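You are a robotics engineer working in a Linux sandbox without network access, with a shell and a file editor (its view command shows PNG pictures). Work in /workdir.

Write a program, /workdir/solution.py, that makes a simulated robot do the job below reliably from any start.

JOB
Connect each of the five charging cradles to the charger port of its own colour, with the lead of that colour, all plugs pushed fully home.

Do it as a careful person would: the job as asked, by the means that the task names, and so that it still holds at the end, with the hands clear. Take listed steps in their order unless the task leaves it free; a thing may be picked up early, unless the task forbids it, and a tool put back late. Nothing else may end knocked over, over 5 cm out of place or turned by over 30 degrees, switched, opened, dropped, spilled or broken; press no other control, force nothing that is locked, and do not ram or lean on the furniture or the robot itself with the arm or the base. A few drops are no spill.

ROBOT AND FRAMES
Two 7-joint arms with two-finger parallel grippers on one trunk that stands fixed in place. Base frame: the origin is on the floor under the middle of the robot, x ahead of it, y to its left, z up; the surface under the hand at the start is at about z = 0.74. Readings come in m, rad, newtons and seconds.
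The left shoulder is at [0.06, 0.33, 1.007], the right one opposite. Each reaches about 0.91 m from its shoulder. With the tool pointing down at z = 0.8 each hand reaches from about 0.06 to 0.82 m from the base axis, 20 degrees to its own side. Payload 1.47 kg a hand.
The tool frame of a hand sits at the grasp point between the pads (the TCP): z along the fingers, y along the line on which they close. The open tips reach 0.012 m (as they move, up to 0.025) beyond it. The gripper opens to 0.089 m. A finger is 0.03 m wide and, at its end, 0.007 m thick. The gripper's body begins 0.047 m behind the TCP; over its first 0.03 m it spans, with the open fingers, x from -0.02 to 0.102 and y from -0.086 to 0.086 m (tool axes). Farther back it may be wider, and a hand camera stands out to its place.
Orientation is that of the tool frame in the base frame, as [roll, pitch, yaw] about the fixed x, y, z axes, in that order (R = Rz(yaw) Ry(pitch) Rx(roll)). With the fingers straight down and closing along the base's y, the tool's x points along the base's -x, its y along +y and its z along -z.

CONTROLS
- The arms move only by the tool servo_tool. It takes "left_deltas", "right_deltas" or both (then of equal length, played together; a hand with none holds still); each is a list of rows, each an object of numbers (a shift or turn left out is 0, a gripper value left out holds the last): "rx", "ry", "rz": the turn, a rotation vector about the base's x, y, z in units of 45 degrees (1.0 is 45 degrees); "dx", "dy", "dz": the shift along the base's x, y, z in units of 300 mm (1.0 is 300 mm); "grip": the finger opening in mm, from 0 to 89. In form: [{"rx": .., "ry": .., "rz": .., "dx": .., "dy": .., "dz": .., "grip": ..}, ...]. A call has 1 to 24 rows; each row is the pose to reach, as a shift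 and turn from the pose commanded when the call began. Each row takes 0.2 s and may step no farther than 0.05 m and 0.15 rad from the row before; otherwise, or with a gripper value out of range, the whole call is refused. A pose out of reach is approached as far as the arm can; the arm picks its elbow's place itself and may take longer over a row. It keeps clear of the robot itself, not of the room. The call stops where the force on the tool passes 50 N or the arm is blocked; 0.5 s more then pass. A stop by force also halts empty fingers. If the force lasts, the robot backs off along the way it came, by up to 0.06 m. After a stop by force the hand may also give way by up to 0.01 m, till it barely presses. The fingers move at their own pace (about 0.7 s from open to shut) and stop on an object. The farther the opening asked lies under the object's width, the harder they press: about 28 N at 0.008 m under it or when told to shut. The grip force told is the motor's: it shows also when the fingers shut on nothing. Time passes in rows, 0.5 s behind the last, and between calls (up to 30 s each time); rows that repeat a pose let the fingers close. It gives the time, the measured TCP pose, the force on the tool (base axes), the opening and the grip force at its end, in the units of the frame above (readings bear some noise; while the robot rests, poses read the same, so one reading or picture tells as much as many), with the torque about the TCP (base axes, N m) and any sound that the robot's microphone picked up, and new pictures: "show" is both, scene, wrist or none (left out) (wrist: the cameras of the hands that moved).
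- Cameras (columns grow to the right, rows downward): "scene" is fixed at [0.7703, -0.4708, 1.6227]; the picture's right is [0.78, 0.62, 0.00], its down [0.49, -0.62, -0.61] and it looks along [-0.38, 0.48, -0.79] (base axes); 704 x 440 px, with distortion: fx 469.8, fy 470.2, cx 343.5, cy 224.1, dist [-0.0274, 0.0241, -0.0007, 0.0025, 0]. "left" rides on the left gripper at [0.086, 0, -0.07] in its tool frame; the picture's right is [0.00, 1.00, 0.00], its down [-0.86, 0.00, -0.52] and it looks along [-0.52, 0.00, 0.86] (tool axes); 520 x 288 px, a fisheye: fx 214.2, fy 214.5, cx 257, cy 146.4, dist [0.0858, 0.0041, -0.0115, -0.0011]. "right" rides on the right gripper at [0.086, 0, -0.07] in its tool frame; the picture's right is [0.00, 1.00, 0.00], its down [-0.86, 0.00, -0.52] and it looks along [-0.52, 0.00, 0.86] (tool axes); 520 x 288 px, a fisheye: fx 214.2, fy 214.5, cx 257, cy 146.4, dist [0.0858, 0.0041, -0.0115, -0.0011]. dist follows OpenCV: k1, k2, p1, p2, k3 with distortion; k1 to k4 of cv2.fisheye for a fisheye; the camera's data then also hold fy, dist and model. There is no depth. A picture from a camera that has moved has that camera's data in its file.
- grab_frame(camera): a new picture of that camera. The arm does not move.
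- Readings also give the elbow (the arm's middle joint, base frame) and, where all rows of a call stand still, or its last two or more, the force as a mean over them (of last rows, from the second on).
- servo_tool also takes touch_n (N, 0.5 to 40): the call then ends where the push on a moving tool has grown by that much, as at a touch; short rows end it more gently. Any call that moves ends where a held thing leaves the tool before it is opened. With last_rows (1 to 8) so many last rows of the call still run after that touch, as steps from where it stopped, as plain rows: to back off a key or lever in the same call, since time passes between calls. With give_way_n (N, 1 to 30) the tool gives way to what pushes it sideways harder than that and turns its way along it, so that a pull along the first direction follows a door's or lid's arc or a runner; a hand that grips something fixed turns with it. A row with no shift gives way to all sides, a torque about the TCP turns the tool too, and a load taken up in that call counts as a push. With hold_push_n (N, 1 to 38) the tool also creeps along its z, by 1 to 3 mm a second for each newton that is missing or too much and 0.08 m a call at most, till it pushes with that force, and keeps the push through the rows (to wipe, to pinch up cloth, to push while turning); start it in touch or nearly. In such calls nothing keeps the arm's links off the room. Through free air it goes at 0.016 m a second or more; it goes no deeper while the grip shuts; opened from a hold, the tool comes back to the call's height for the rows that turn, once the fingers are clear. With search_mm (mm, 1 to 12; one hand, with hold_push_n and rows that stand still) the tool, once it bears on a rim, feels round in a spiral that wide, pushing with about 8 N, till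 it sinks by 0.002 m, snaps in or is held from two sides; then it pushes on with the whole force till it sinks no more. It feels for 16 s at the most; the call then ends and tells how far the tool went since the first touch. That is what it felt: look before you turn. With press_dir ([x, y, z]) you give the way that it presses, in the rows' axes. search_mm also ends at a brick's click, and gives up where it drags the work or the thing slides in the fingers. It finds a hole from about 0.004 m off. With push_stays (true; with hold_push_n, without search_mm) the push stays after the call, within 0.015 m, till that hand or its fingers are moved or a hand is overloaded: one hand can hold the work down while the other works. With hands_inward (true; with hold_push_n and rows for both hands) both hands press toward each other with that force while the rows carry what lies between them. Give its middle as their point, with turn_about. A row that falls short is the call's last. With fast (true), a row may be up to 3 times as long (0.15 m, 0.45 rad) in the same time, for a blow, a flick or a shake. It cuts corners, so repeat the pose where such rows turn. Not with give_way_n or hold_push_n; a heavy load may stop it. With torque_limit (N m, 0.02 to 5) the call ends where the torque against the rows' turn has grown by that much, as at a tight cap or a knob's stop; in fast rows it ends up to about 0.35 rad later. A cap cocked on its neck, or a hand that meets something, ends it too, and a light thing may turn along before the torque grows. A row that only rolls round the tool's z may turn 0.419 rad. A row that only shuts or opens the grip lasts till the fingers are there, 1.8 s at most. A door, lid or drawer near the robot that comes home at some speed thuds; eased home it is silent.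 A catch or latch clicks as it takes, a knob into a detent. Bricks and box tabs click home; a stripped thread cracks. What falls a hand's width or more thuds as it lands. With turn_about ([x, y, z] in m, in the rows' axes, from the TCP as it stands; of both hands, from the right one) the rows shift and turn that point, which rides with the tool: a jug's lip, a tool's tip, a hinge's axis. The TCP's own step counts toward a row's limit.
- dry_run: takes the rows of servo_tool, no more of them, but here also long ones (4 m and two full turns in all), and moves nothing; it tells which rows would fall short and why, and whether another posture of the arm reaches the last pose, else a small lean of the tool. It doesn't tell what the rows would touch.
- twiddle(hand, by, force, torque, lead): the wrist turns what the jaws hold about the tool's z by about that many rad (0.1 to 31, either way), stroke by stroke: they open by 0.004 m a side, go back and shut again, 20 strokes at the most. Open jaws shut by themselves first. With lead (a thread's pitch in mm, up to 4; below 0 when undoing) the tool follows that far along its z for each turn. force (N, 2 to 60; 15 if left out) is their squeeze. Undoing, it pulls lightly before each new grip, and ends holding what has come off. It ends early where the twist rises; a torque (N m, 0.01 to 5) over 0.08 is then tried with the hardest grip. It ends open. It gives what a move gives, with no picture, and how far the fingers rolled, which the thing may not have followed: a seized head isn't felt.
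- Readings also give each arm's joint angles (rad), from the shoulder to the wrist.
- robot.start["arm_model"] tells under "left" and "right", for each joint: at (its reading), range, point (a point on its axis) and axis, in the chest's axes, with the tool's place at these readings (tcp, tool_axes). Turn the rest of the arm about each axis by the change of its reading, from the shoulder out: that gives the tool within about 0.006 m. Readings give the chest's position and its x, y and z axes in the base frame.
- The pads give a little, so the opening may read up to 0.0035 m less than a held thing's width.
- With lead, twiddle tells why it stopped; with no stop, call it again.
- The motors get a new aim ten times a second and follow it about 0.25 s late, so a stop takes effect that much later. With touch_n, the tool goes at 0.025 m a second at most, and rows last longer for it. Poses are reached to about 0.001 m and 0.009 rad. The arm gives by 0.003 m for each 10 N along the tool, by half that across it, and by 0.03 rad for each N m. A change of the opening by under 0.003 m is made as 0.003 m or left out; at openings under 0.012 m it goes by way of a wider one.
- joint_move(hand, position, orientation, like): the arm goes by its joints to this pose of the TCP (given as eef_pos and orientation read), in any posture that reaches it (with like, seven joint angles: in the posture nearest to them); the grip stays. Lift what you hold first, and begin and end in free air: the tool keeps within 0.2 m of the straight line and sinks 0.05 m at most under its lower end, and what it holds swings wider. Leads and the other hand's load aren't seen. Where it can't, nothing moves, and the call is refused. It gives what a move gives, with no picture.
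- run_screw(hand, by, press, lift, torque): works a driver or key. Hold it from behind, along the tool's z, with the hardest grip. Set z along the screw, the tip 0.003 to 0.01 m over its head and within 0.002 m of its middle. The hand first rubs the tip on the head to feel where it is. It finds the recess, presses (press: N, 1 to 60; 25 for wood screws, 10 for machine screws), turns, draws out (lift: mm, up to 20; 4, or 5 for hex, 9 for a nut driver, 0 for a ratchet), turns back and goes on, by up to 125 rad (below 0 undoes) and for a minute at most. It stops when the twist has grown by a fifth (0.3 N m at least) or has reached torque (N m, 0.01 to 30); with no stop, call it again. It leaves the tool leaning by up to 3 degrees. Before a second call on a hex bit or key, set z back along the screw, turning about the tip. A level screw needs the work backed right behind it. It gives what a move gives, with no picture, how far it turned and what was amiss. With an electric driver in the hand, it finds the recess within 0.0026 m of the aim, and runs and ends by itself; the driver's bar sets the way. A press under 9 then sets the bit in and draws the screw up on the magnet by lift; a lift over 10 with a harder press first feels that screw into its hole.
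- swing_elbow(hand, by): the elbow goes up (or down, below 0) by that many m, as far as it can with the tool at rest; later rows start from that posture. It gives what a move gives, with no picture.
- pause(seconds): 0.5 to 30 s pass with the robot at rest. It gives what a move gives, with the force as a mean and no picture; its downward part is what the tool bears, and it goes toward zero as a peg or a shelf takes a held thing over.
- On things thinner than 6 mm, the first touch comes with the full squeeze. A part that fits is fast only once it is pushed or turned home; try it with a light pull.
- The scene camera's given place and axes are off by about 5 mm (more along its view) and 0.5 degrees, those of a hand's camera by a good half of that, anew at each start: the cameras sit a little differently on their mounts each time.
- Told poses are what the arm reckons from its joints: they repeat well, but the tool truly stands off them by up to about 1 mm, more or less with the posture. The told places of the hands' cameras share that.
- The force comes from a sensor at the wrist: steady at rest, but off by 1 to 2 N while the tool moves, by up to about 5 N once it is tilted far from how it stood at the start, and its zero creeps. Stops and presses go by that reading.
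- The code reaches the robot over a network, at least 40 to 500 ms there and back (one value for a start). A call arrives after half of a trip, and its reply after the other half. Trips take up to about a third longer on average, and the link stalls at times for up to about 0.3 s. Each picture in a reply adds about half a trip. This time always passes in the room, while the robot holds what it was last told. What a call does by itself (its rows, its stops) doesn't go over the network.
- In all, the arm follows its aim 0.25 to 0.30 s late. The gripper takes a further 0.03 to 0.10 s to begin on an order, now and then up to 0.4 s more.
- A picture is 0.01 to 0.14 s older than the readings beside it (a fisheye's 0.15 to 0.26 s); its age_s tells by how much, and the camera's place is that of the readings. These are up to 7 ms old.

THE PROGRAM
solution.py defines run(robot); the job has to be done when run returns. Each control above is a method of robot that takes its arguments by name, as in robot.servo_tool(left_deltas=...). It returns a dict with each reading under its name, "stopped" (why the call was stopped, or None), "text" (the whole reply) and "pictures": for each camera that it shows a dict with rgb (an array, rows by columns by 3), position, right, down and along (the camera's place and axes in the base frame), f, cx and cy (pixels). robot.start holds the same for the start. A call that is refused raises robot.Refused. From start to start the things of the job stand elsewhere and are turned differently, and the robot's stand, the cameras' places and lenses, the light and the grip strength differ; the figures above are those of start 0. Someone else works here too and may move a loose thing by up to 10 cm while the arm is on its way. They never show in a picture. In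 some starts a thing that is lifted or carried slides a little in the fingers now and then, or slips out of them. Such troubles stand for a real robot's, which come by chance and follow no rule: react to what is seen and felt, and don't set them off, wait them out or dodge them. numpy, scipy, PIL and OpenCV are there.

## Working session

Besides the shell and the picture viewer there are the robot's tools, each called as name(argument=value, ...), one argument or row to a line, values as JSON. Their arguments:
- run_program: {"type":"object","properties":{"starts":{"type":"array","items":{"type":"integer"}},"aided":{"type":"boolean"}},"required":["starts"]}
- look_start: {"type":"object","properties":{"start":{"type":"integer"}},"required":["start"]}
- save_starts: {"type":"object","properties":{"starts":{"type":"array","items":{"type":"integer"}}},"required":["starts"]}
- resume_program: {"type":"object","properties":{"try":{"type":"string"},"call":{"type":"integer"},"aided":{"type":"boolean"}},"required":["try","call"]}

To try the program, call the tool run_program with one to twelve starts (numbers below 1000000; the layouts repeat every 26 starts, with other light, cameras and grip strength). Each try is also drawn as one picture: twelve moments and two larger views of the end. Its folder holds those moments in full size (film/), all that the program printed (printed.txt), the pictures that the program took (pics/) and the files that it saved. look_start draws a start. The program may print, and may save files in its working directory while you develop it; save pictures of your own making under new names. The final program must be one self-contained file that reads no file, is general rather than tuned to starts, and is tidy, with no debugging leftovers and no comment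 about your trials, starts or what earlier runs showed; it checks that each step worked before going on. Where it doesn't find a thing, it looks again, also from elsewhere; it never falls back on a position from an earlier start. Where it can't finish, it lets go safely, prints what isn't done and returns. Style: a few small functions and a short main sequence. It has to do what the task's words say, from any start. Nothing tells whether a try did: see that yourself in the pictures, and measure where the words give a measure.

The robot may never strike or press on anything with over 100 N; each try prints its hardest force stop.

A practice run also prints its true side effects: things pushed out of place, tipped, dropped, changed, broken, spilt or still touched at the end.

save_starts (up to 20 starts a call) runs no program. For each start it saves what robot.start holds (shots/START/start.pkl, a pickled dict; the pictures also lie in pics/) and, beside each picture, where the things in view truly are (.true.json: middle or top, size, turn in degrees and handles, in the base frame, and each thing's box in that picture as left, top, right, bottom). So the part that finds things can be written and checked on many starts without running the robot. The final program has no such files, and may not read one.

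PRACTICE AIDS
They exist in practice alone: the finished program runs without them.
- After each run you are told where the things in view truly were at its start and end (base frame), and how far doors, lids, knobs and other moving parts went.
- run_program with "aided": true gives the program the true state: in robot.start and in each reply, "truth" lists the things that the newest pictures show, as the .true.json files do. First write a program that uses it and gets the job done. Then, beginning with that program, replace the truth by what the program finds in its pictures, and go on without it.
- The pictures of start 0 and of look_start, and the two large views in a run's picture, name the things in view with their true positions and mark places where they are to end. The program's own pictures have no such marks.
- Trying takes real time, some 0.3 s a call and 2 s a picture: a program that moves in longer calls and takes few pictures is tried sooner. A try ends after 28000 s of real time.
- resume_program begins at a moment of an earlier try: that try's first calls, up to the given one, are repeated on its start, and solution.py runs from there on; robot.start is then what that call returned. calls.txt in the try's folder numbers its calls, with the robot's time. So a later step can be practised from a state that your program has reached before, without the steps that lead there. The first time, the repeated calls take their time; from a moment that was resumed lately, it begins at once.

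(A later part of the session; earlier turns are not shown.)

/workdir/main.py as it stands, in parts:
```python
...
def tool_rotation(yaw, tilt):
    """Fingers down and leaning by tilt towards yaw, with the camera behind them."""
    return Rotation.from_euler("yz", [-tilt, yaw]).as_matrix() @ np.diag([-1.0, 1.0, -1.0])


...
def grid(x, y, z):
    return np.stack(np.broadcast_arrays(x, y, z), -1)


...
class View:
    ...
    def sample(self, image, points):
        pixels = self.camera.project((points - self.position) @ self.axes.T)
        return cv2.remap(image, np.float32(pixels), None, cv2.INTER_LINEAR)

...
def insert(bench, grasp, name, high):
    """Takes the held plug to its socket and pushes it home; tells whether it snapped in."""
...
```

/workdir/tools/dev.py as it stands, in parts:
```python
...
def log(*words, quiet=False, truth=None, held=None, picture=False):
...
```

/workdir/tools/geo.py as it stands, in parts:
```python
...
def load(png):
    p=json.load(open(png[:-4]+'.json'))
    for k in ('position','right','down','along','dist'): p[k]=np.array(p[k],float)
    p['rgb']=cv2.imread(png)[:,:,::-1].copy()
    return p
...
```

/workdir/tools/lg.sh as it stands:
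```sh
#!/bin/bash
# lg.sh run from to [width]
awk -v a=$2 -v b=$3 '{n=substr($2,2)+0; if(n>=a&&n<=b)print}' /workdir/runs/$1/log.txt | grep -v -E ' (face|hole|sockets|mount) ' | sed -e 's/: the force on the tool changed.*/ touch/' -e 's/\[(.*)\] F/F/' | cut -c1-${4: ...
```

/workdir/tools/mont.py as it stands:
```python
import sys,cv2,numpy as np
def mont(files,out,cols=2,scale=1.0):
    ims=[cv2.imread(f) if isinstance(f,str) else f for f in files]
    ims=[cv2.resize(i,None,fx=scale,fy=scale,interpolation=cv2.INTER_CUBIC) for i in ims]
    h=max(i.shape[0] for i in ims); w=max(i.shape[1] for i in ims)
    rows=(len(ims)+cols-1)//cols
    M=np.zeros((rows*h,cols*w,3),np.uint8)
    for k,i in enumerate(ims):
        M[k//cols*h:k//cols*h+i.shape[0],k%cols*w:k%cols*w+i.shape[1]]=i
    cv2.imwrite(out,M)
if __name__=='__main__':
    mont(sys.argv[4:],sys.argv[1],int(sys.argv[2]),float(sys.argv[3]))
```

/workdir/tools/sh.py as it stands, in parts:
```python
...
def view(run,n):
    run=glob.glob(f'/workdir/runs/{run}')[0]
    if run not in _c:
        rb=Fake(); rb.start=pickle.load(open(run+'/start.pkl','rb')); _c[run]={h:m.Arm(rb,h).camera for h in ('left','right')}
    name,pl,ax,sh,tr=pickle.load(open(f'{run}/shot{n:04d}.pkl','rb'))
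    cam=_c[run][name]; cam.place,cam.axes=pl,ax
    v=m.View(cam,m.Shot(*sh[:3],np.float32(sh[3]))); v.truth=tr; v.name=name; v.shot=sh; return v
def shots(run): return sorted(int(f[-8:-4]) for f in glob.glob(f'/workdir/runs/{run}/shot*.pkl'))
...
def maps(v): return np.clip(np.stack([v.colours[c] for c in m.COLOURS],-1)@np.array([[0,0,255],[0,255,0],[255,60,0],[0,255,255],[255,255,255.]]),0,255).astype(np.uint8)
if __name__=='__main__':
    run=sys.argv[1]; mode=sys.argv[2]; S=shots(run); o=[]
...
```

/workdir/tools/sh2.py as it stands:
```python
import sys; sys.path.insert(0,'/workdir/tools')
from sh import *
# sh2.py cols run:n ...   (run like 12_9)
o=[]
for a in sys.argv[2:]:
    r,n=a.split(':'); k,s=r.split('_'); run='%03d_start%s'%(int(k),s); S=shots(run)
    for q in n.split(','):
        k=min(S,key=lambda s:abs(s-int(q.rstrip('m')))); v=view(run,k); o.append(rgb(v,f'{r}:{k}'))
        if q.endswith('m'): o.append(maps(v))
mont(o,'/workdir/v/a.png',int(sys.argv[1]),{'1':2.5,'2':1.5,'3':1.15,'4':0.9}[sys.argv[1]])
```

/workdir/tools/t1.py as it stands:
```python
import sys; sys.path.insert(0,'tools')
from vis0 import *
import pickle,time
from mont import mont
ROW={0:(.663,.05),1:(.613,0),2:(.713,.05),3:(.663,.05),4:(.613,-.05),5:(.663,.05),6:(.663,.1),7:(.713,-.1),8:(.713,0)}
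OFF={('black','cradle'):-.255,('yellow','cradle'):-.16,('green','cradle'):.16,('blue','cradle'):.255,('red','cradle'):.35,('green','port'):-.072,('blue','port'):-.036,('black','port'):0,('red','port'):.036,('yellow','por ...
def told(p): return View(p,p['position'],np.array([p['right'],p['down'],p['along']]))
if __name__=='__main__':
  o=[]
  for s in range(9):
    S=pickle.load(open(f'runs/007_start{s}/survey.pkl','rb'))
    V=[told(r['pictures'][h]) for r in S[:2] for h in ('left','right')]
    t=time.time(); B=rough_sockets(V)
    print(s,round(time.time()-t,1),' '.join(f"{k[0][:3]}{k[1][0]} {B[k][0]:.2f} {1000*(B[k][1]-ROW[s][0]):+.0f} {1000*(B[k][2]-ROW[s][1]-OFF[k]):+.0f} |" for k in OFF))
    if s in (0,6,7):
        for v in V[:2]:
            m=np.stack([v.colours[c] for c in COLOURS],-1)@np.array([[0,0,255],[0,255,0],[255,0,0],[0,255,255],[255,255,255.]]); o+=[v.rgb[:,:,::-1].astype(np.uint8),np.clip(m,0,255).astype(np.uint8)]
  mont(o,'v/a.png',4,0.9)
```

View /workdir/v/a.png

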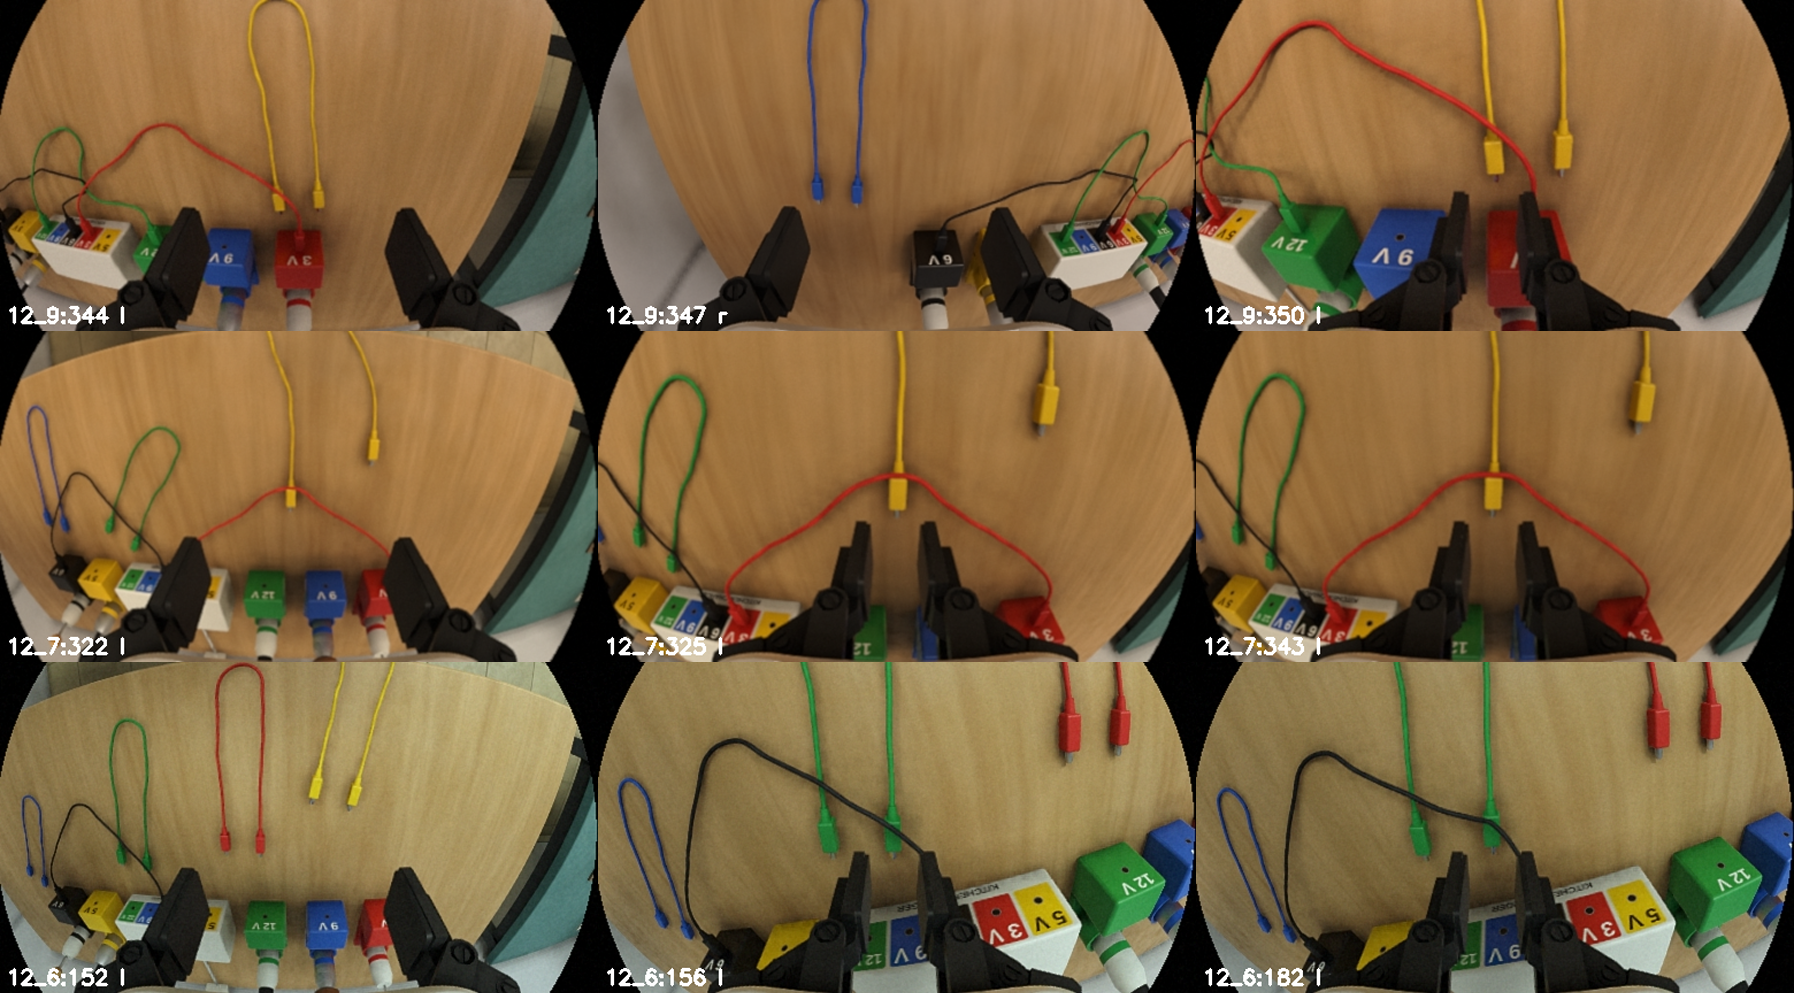

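```bash
cd /workdir && cat > /tmp/a.py <<'E'
import sys; sys.path.insert(0,'/workdir/tools')
import pickle,glob,numpy as np
for run,face in (('012_start1',.613),('012_start0',.663),('012_start9',.713),('012_start7',.713)):
    H={}
    for f in sorted(glob.glob(f'/workdir/runs/{run}/shot*.pkl')):
        n=int(f[-8:-4]); tr=pickle.load(open(f,'rb'))[4]
        for t in tr:
            if t['name'].endswith('plug') and t['centre'][2]>0.765:
                k=(t['name'][:3],round(t['centre'][1],2)); v=round(1000*(t['centre'][0]-face+0.013))
                h=H.setdefault(k,[])
                if not h or h[-1][1]!=v: h.append((n,v))
    print(run,'; '.join(f"{k[0]}{k[1]} "+' '.join(f'{n}:{v}' for n,v in h) for k,h in H.items()))
E
python /tmp/a.py; grep -E " push " runs/012_start1/log.txt | cut -c1-250 | sed -e 's/\[([^)]*)/[/'
```

```text
012_start1 bla-0.26 161:-2; bla0.0 196:0; gre0.16 227:0; gre-0.07 274:0; red0.35 310:0; red0.04 345:0; yel0.07 402:-2; yel-0.16 440:0; blu-0.04 501:0; blu0.26 540:0
012_start0 bla-0.2 129:0; bla0.05 165:0 230:-1; gre0.21 197:0; gre-0.02 230:0; red0.4 264:0; red0.09 297:0; yel0.12 360:0; yel-0.11 393:0; blu0.01 455:0; blu0.3 491:0
012_start9 bla0.1 113:0 182:-1; bla-0.15 146:0 182:-1; gre0.26 182:0; gre0.03 272:0; red0.45 303:0 367:-4; red0.14 338:0; yel0.17 453:0; blu0.35 608:0; blu0.06 644:0
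012_start7 bla-0.1 117:0 252:-1; bla-0.35 148:0; red0.25 287:0 363:-4; red-0.06 319:0; yel-0.03 418:0; yel-0.26 456:-1; blu-0.14 518:0 689:-1; blu0.15 648:0; gre0.06 793:0
 178.7 #154 push True 7.9 [, (4.4, 1.6, False), (8.2, 1.9, False), (13.2, 1.4, False), (14.0, 3.0, True)] F [-16.5  -3.2   1.6] end [ 0.598  -0.2542  0.799 ]
 231.0 #189 push True 9.2 [, (4.4, 1.1, False), (9.0, 0.9, False), (11.6, 2.3, False), (15.5, 0.7, False), (14.5, 4.1, True)] F [-17.2   6.7   4. ] end [ 0.5927 -0.0003  0.7996]
 281.5 #221 push True 9.7 [, (3.8, 2.0, False), (7.7, 1.2, False), (10.6, 1.8, False), (8.2, 4.2, True)] F [-10.2   3.6   2.7] end [0.5957 0.1597 0.7999]
 333.0 #259 push False 6.6 [, (4.8, 1.1, False), (7.3, 2.0, False), (11.6, 1.0, False), (15.5, 1.1, False), (22.4, 1.4, False), (30.8, 0.0, False)] F [-30.8 -11.4   5.5] end [ 0.5978 -0.0712  0.7993]
 342.5 #267 push True 2.5 [, (7.3, 0.2, False), (9.0, 2.2, True)] F [-11.4  -3.9   3.3] end [ 0.5944 -0.0712  0.8002]
 402.9 #303 push True 9.2 [, (4.2, 1.6, False), (8.5, 1.0, False), (10.8, 1.8, False), (7.8, 4.3, True)] F [-10.2   1.3   3.4] end [0.588  0.3498 0.7994]
 454.0 #338 push True 9.5 [, (3.6, 1.3, False), (8.0, 1.5, False), (10.7, 1.6, False), (14.9, 1.2, False), (12.4, 3.9, True)] F [-14.9   6.    4. ] end [0.5938 0.0356 0.799 ]
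 555.5 #396 push True 7.2 [, (5.0, 1.5, False), (7.2, 1.3, False), (11.2, 1.2, False), (12.6, 3.2, True)] F [-15.9   5.3   2.5] end [0.5978 0.0716 0.7991]
 615.4 #433 push True 9.0 [, (4.9, 1.6, False), (8.7, 0.4, False), (11.7, 2.1, False), (15.5, 1.0, False), (14.8, 3.9, True)] F [-17.2  -1.7   7.5] end [ 0.5949 -0.1591  0.7997]
 718.3 #494 push True 9.8 [, (3.0, 1.3, False), (7.8, 1.7, False), (10.0, 1.5, False), (14.3, 1.2, False), (12.3, 4.0, True)] F [-13.3  -5.    4.2] end [ 0.595  -0.0349  0.7998]
 779.8 #533 push True 9.3 [, (4.4, 1.5, False), (8.9, 1.0, False), (11.4, 2.1, False), (15.4, 0.9, False), (14.3, 3.7, True)] F [-17.2   3.8   5.5] end [0.5951 0.255  0.7993]
```

```bash
cd /workdir && tools/lg.sh 012_start1 129 154 220 | grep -v tactic | grep -v reach; tools/lg.sh 012_start1 372 396 220 | grep -v tactic; grep -h " pick 0" runs/012*/log.txt | grep "w 0.01[12]" | sed -e 's/.*INHAND \[ *//' | awk '{printf "%s ",$1}'; python tools/sh2.py 2 12_1:133m,376m
```

```text
 139.1 #129 plugs black ['(0.4704 -0.0984 -4d q0.84)', '(0.4772 -0.1469 0d q0.73)'] | TRUE (0.4710 -0.0992 0.746 -1d t90) (0.4700 -0.1472 0.746 -1d t90)
 139.1 #129 MOVE ('black', 'cradle') (0.4772 -0.1469 0d q0.73) -0.04 True
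 142.5 #132 inspect right ['(0.4752 -0.1469 0d q0.73)'] | TRUE (0.4710 -0.0992 0.746 -1d t90) (0.4700 -0.1472 0.746 -1d t90)
 155.4 #142 pick 0 right tilt 0.0 yaw -0.0 flip False off [-0.4  0.1 -0.1] w 0.0121 F [0.4 0.  0.5] | INHAND [-3.7 -0.3  0. ] dyaw -0 tilt 90 [ 0.471 -0.147  0.746]
 165.6 #145 carry True [ 0.5396 -0.255   0.8433] w 0.0121 F [0.1 0.3 0.2] | INHAND [-3.8 -1.1  0.1] dyaw -0 tilt 93 [ 0.554 -0.256  0.82 ]
 170.3 #148 aim ('black', 'cradle') 0 0 | INHAND [-4.4 -0.9 -0.1] dyaw -0 tilt 92 [ 0.593 -0.255  0.776]
 178.7 #154 push True 7.9 F [-16.5  -3.2   1.6] end [ 0.598  -0.2542  0.799 ]
 514.2 #372 plugs yellow ['(0.4129 0.0282 -84d q0.80)', '(0.5762 0.2627 0d q0.64)'] | TRUE (0.5710 0.2641 0.746 5d t90) (0.4133 0.0272 0.748 -80d t90)
 514.2 #372 MOVE ('yellow', 'port') (0.5762 0.2627 0d q0.64) 0.172 True
 518.1 #375 inspect left ['(0.5752 0.2627 0d q0.63)'] | TRUE (0.5710 0.2641 0.746 5d t90) (0.4133 0.0272 0.748 -80d t90)
 528.5 #383 pick 0 left tilt 0.0 yaw 0.0 flip False off [ 0.6  0.3 -0.1] w 0.0121 F [ 0.  -0.9  0.5] | INHAND [-4.7 -0.   0. ] dyaw -0 tilt 90 [0.571 0.263 0.746]
 542.2 #387 carry True [0.5381 0.0718 0.8443] w 0.0121 F [-0.1 -0.7  0.5] | INHAND [-4.2  0.2  0. ] dyaw -0 tilt 90 [0.552 0.072 0.821]
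 546.8 #390 aim ('yellow', 'port') 0 0 | INHAND [-4.7 -0.6 -0.2] dyaw -0 tilt 90 [0.591 0.071 0.776]
 555.5 #396 push True 7.2 F [-15.9   5.3   2.5] end [0.5978 0.0716 0.7991]
0.9 0.6 -0. 0.5 0.4 3.2 0.3 1.3 1.2 0.6 0.7 -0.2 -3.7 3.1 -1.1 -5. 1.6 0.6 -4.7 0.8 -0.5 0.2 0.4 2. 2.5 2. 4.9 2.2 -4.9 2.1 2.2 1.7 3.1 0.2 -5.1 -0.7 1.1 -0.1 -22.7 -20.8 0.6 0.4 2.1 1.3 1. -1.3 0.6 0.4 3.2 -15.3 -26.4 2.4 2.5 -0.1 1.1 3.6 2.1 1. 1.5 0.3 0.3 1.1 -5. 0.5 0.5 1.2 1.4 -3.6 -24.8 -0.4 1.4 0.3 2.2 -0.1 2.3 -3.7 -0. 1.6 -0.6 0.7 -2.3 -6.5 1.4 -0.6 1.2 -2. -0.1 0.7 -4.9 1.3 0.3 -6.1 0.4 -2.1 -2.6 
```

View /workdir/v/a.png

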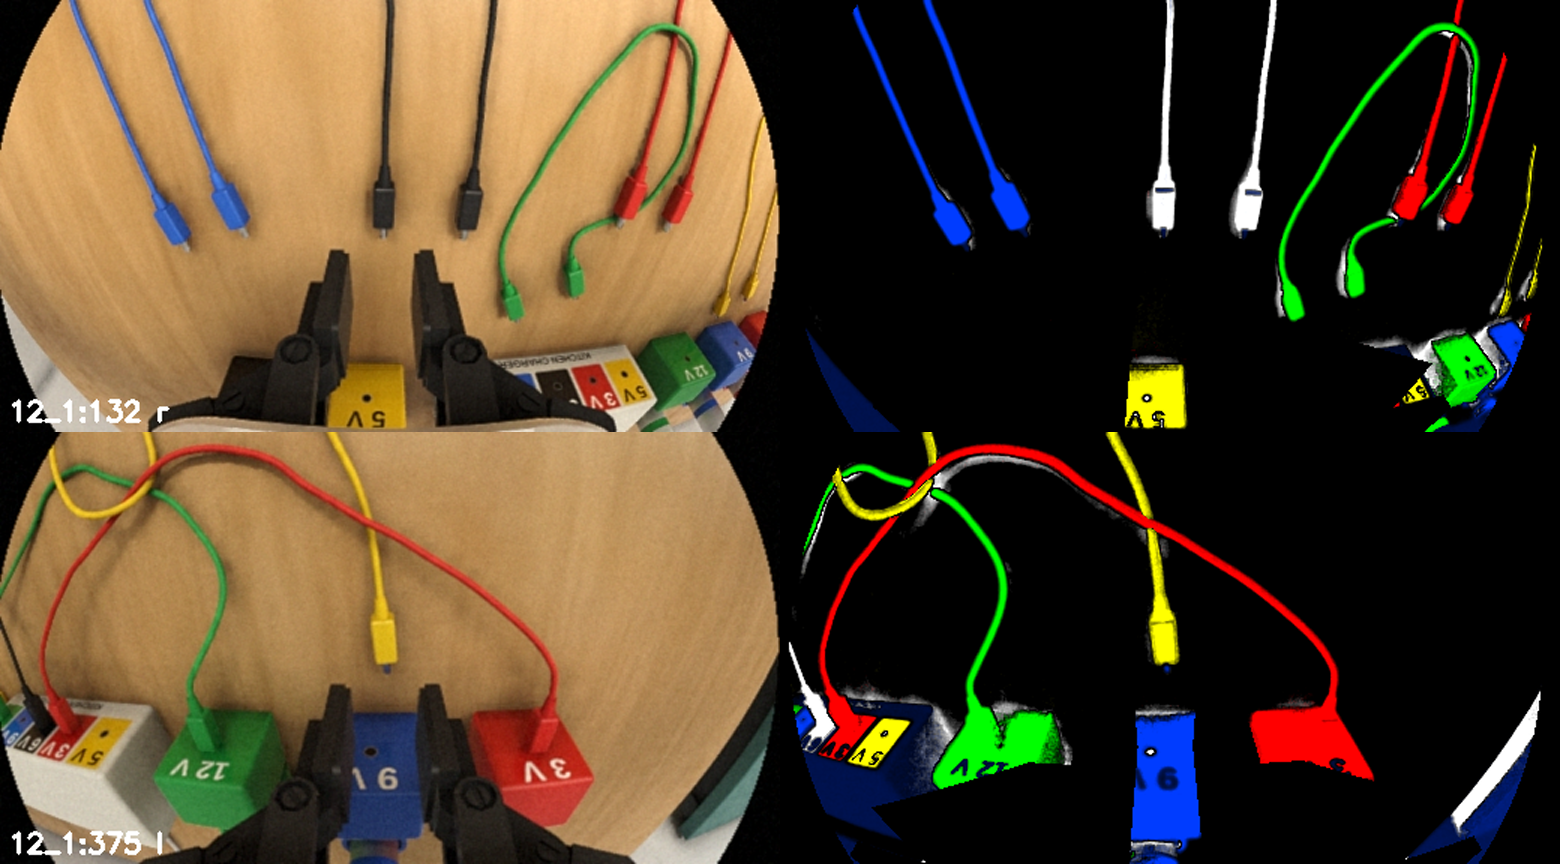

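```bash
cd /workdir && cat > tools/top.py <<'E'
import sys; sys.path.insert(0,'/workdir/tools')
from sh import *
import re
def row(run):
    for l in open(f'/workdir/runs/{run}/log.txt'):
        if ' sockets left' in l:
            d=eval(l[l.index('{'):l.rindex('}')+1]); p=d['blue','cradle']; return p[0],p[1]-0.255
def top(run,ns,res=0.0018):
    face,c=row(run); S=shots(run)
    xs=face+np.arange(0.06,-0.42,-res); ys=c+np.arange(0.52,-0.52,-res)
    G=m.grid(xs[:,None],ys,0.745); best=np.zeros(G.shape[:2]); img=np.zeros(G.shape,np.float32)
    for n in ns:
        v=view(run,n); w=(v.sample(v.clear,G)>0.99)/np.linalg.norm(G-v.position,axis=2); k=w>best
        img[k]=v.sample(v.rgb,G)[k]; best=np.maximum(best,w)
    img=np.ascontiguousarray(img[:,:,::-1].astype(np.uint8))
    for d in (0,.1,.2,.3):
        r=int((0.06+d)/res); img[r,::6]=255
    for y in np.arange(-.4,.5,.1): img[::6,int((0.52-y)/res)]=255
    cv2.putText(img,f'{run[1:3]}_{run[9:]}:{ns[-1]}',(5,img.shape[0]-6),0,0.55,(255,255,255),2)
    return img
def overviews(run):
    """pairs of consecutive overview shots"""
    S=shots(run); P={n:pickle.load(open(f'/workdir/runs/{run}/shot{n:04d}.pkl','rb')) for n in S}
    hi=[n for n in S if P[n][3][0][2]>0.93]
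    return [(a,b) for a,b in zip(hi,hi[1:]) if P[a][0]!=P[b][0] and S.index(b)==S.index(a)+1]
if __name__=='__main__':
    o=[]
    for a in sys.argv[2:]:
        r,n=a.split(':'); k,s=r.split('_'); run='%03d_start%s'%(int(k),s); O=overviews(run)
        for p in (O if n=='all' else [min(O,key=lambda p:abs(p[1]-int(q))) for q in n.split(',')]): o.append(top(run,p))
    mont(o,'/workdir/v/a.png',int(sys.argv[1]),{'1':2,'2':1.4,'3':1.0,'4':0.8}[sys.argv[1]])
E
python tools/top.py 3 12_0:232,300,324,363,9999 12_1:348,372,405,9999 12_4:306,9999 12_9:347
```

```text
(no output)
```

View /workdir/v/a.png

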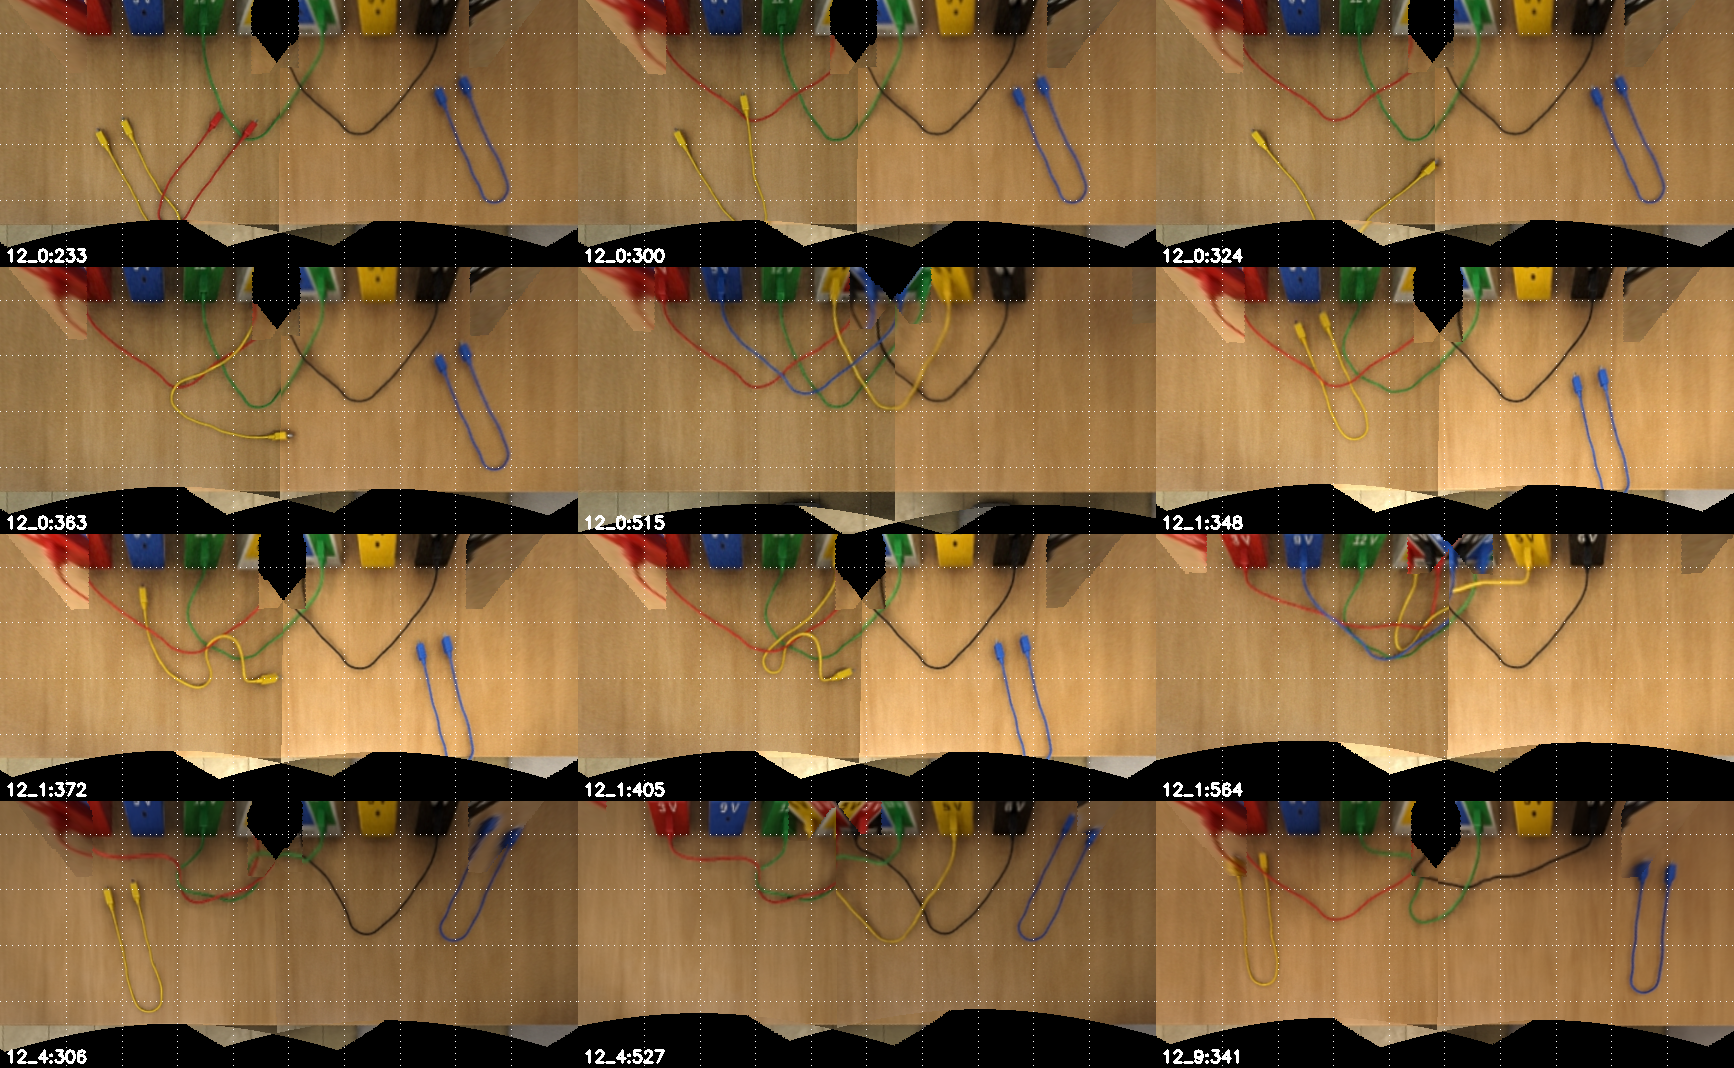

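```bash
cd /workdir && cat > tools/kin.py <<'E'
import pickle,numpy as np,sys
sys.path.insert(0,'/workdir')
import main as m
from scipy.spatial.transform import Rotation as R
from scipy.optimize import least_squares
np.set_printoptions(suppress=True,precision=2,linewidth=200)
S=pickle.load(open('/workdir/runs/012_start0/start.pkl','rb'))
def fk(h,q):
    M=S['arm_model'][h]; p=np.array(M['tcp']); A=np.array(M['tool_axes']).T; e=np.array(M['point'][3])
    for i in range(6,-1,-1):
        r=R.from_rotvec(np.array(M['axis'][i])*(q[i]-M['at'][i])).as_matrix(); o=np.array(M['point'][i])
        p=o+r@(p-o); A=r@A
        if i<3: e=o+r@(e-o)
    return p+[0,0,1.007],A,e+[0,0,1.007]
def ik(h,p,yaw,tilt,q1,q0):
    def f(x):
        P,A,_=fk(h,[q1,*x]); return np.r_[P-p,0.3*R.from_matrix(A@m.tool_rotation(yaw,tilt).T).as_rotvec()]
    r=least_squares(f,q0); return np.r_[q1,r.x],r.cost
if __name__=='__main__':
  for p in ([.5,.25,1.02],[.45,.2,.97],[.55,.2,.97],[.6,0,.8],[.6,.45,.8]):
    for q1 in (-0.3,-0.7,-1.1,-1.5):
        q,c=ik('left',np.array(p),0,0,q1,[.6,1,1.9,0,1.2,-2.5]); print(p,q,round(c,6),fk('left',q)[2])
E
python tools/kin.py
```

```text
[0.5, 0.25, 1.02] [-0.3  -0.12  0.46  2.    0.05  1.24 -3.01] 0.0 [0.08 0.31 1.3 ]
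[0.5, 0.25, 1.02] [-0.7  -0.16  0.83  2.    0.12  1.25 -3.06] 0.0 [0.08 0.29 1.3 ]
[0.5, 0.25, 1.02] [-1.1  -0.29  1.15  1.99  0.28  1.28 -3.19] 0.0 [0.07 0.25 1.29]
[0.5, 0.25, 1.02] [-1.5   0.45  1.9   1.98 -0.44  1.34 -2.6 ] 0.0 [0.12 0.44 1.28]
[0.45, 0.2, 0.97] [-0.3  -0.23  0.58  2.24  0.14  1.1  -2.94] 0.0 [0.04 0.3  1.3 ]
[0.45, 0.2, 0.97] [-0.7  -0.34  0.93  2.23  0.3   1.14 -3.07] 0.0 [0.03 0.25 1.29]
[0.45, 0.2, 0.97] [-1.1  -0.68  1.18  2.2   0.65  1.3  -3.35] 0.0 [0.03 0.16 1.25]
[0.45, 0.2, 0.97] [-1.5   0.55  2.    2.21 -0.53  1.23 -2.38] 0.0 [0.12 0.46 1.27]
[0.55, 0.2, 0.97] [-0.3   0.15  0.59  1.88 -0.09  1.14 -2.82] 0.0 [0.15 0.33 1.29]
[0.55, 0.2, 0.97] [-0.7   0.23  1.04  1.88 -0.21  1.15 -2.73] 0.0 [0.16 0.35 1.29]
[0.55, 0.2, 0.97] [-1.1   0.49  1.55  1.94 -0.52  1.2  -2.51] 0.000135 [0.17 0.43 1.27]
[0.55, 0.2, 0.97] [-1.5  -0.45  1.59  1.96  0.48  1.18 -3.23] 0.000178 [0.1  0.2  1.27]
[0.6, 0, 0.8] [-0.3   1.47  1.57  1.46 -1.48  1.55 -1.98] 7.2e-05 [0.35 0.37 1.04]
[0.6, 0, 0.8] [-0.7   1.48  1.57  1.92 -1.53  1.34 -1.92] 0.005192 [0.32 0.48 1.03]
[0.6, 0, 0.8] [-1.1  -1.52  1.57  2.15  1.59  1.25 -3.26] 0.012838 [-0.03  0.05  1.02]
[0.6, 0, 0.8] [-1.5  -1.48  1.57  1.76  1.5   1.42 -3.26] 0.002141 [0.09 0.04 1.03]
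[0.6, 0.45, 0.8] [-0.3   0.49  0.09  1.89 -0.06  0.76 -3.32] 0.0 [0.24 0.38 1.24]
[0.6, 0.45, 0.8] [-0.7   0.56  0.53  1.87 -0.38  0.81 -3.11] 0.0 [0.23 0.43 1.23]
[0.6, 0.45, 0.8] [-1.1   0.84  1.06  1.83 -0.87  1.02 -2.82] 0.0 [0.21 0.52 1.18]
[0.6, 0.45, 0.8] [-1.5   1.41  1.57  2.03 -1.45  1.39 -2.62] 0.001492 [0.13 0.61 1.05]
```

```bash
cd /workdir && python - <<'E'
import sys; sys.path.insert(0,'tools')
from top import *
from t1 import OFF
o=[]
for run in ('012_start1','012_start3','012_start9','012_start7'):
    face,c=row(run); V=[view(run,n) for n in shots(run)[-8:-2]]
    for k in sorted(OFF,key=lambda k:-OFF[k]):
        p=np.array([face,c+OFF[k],.776])
        v=min((v for v in V if v.sample(v.clear,m.grid(p[0]-np.array([[0.0,.02,.04]]),p[1],p[2])).min()>.99),key=lambda v:abs(v.position[1]-p[1]),default=V[0])
        G=p+m.grid(np.arange(0.012,-0.07,-0.0004)[:,None],np.arange(0.034,-0.034,-0.0004),0)
        i=np.ascontiguousarray(v.sample(v.rgb,G)[:,:,::-1].astype(np.uint8))
        for d in (0,.024,.036): i[int((0.012+d)/0.0004),::5]=255
        t=[t for t in v.truth if t['name']==k[0]+' plug' and abs(t['centre'][1]-p[1])<.02 and t['centre'][2]>.76]
        cv2.putText(i,str(round(1000*(t[0]['centre'][0]-round(face-.013,2)))) if t else '-',(3,200),0,0.6,(255,255,255),2); o.append(i)
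mont(o,'v/a.png',10,1.0)
E
```

```text
(no output)
```

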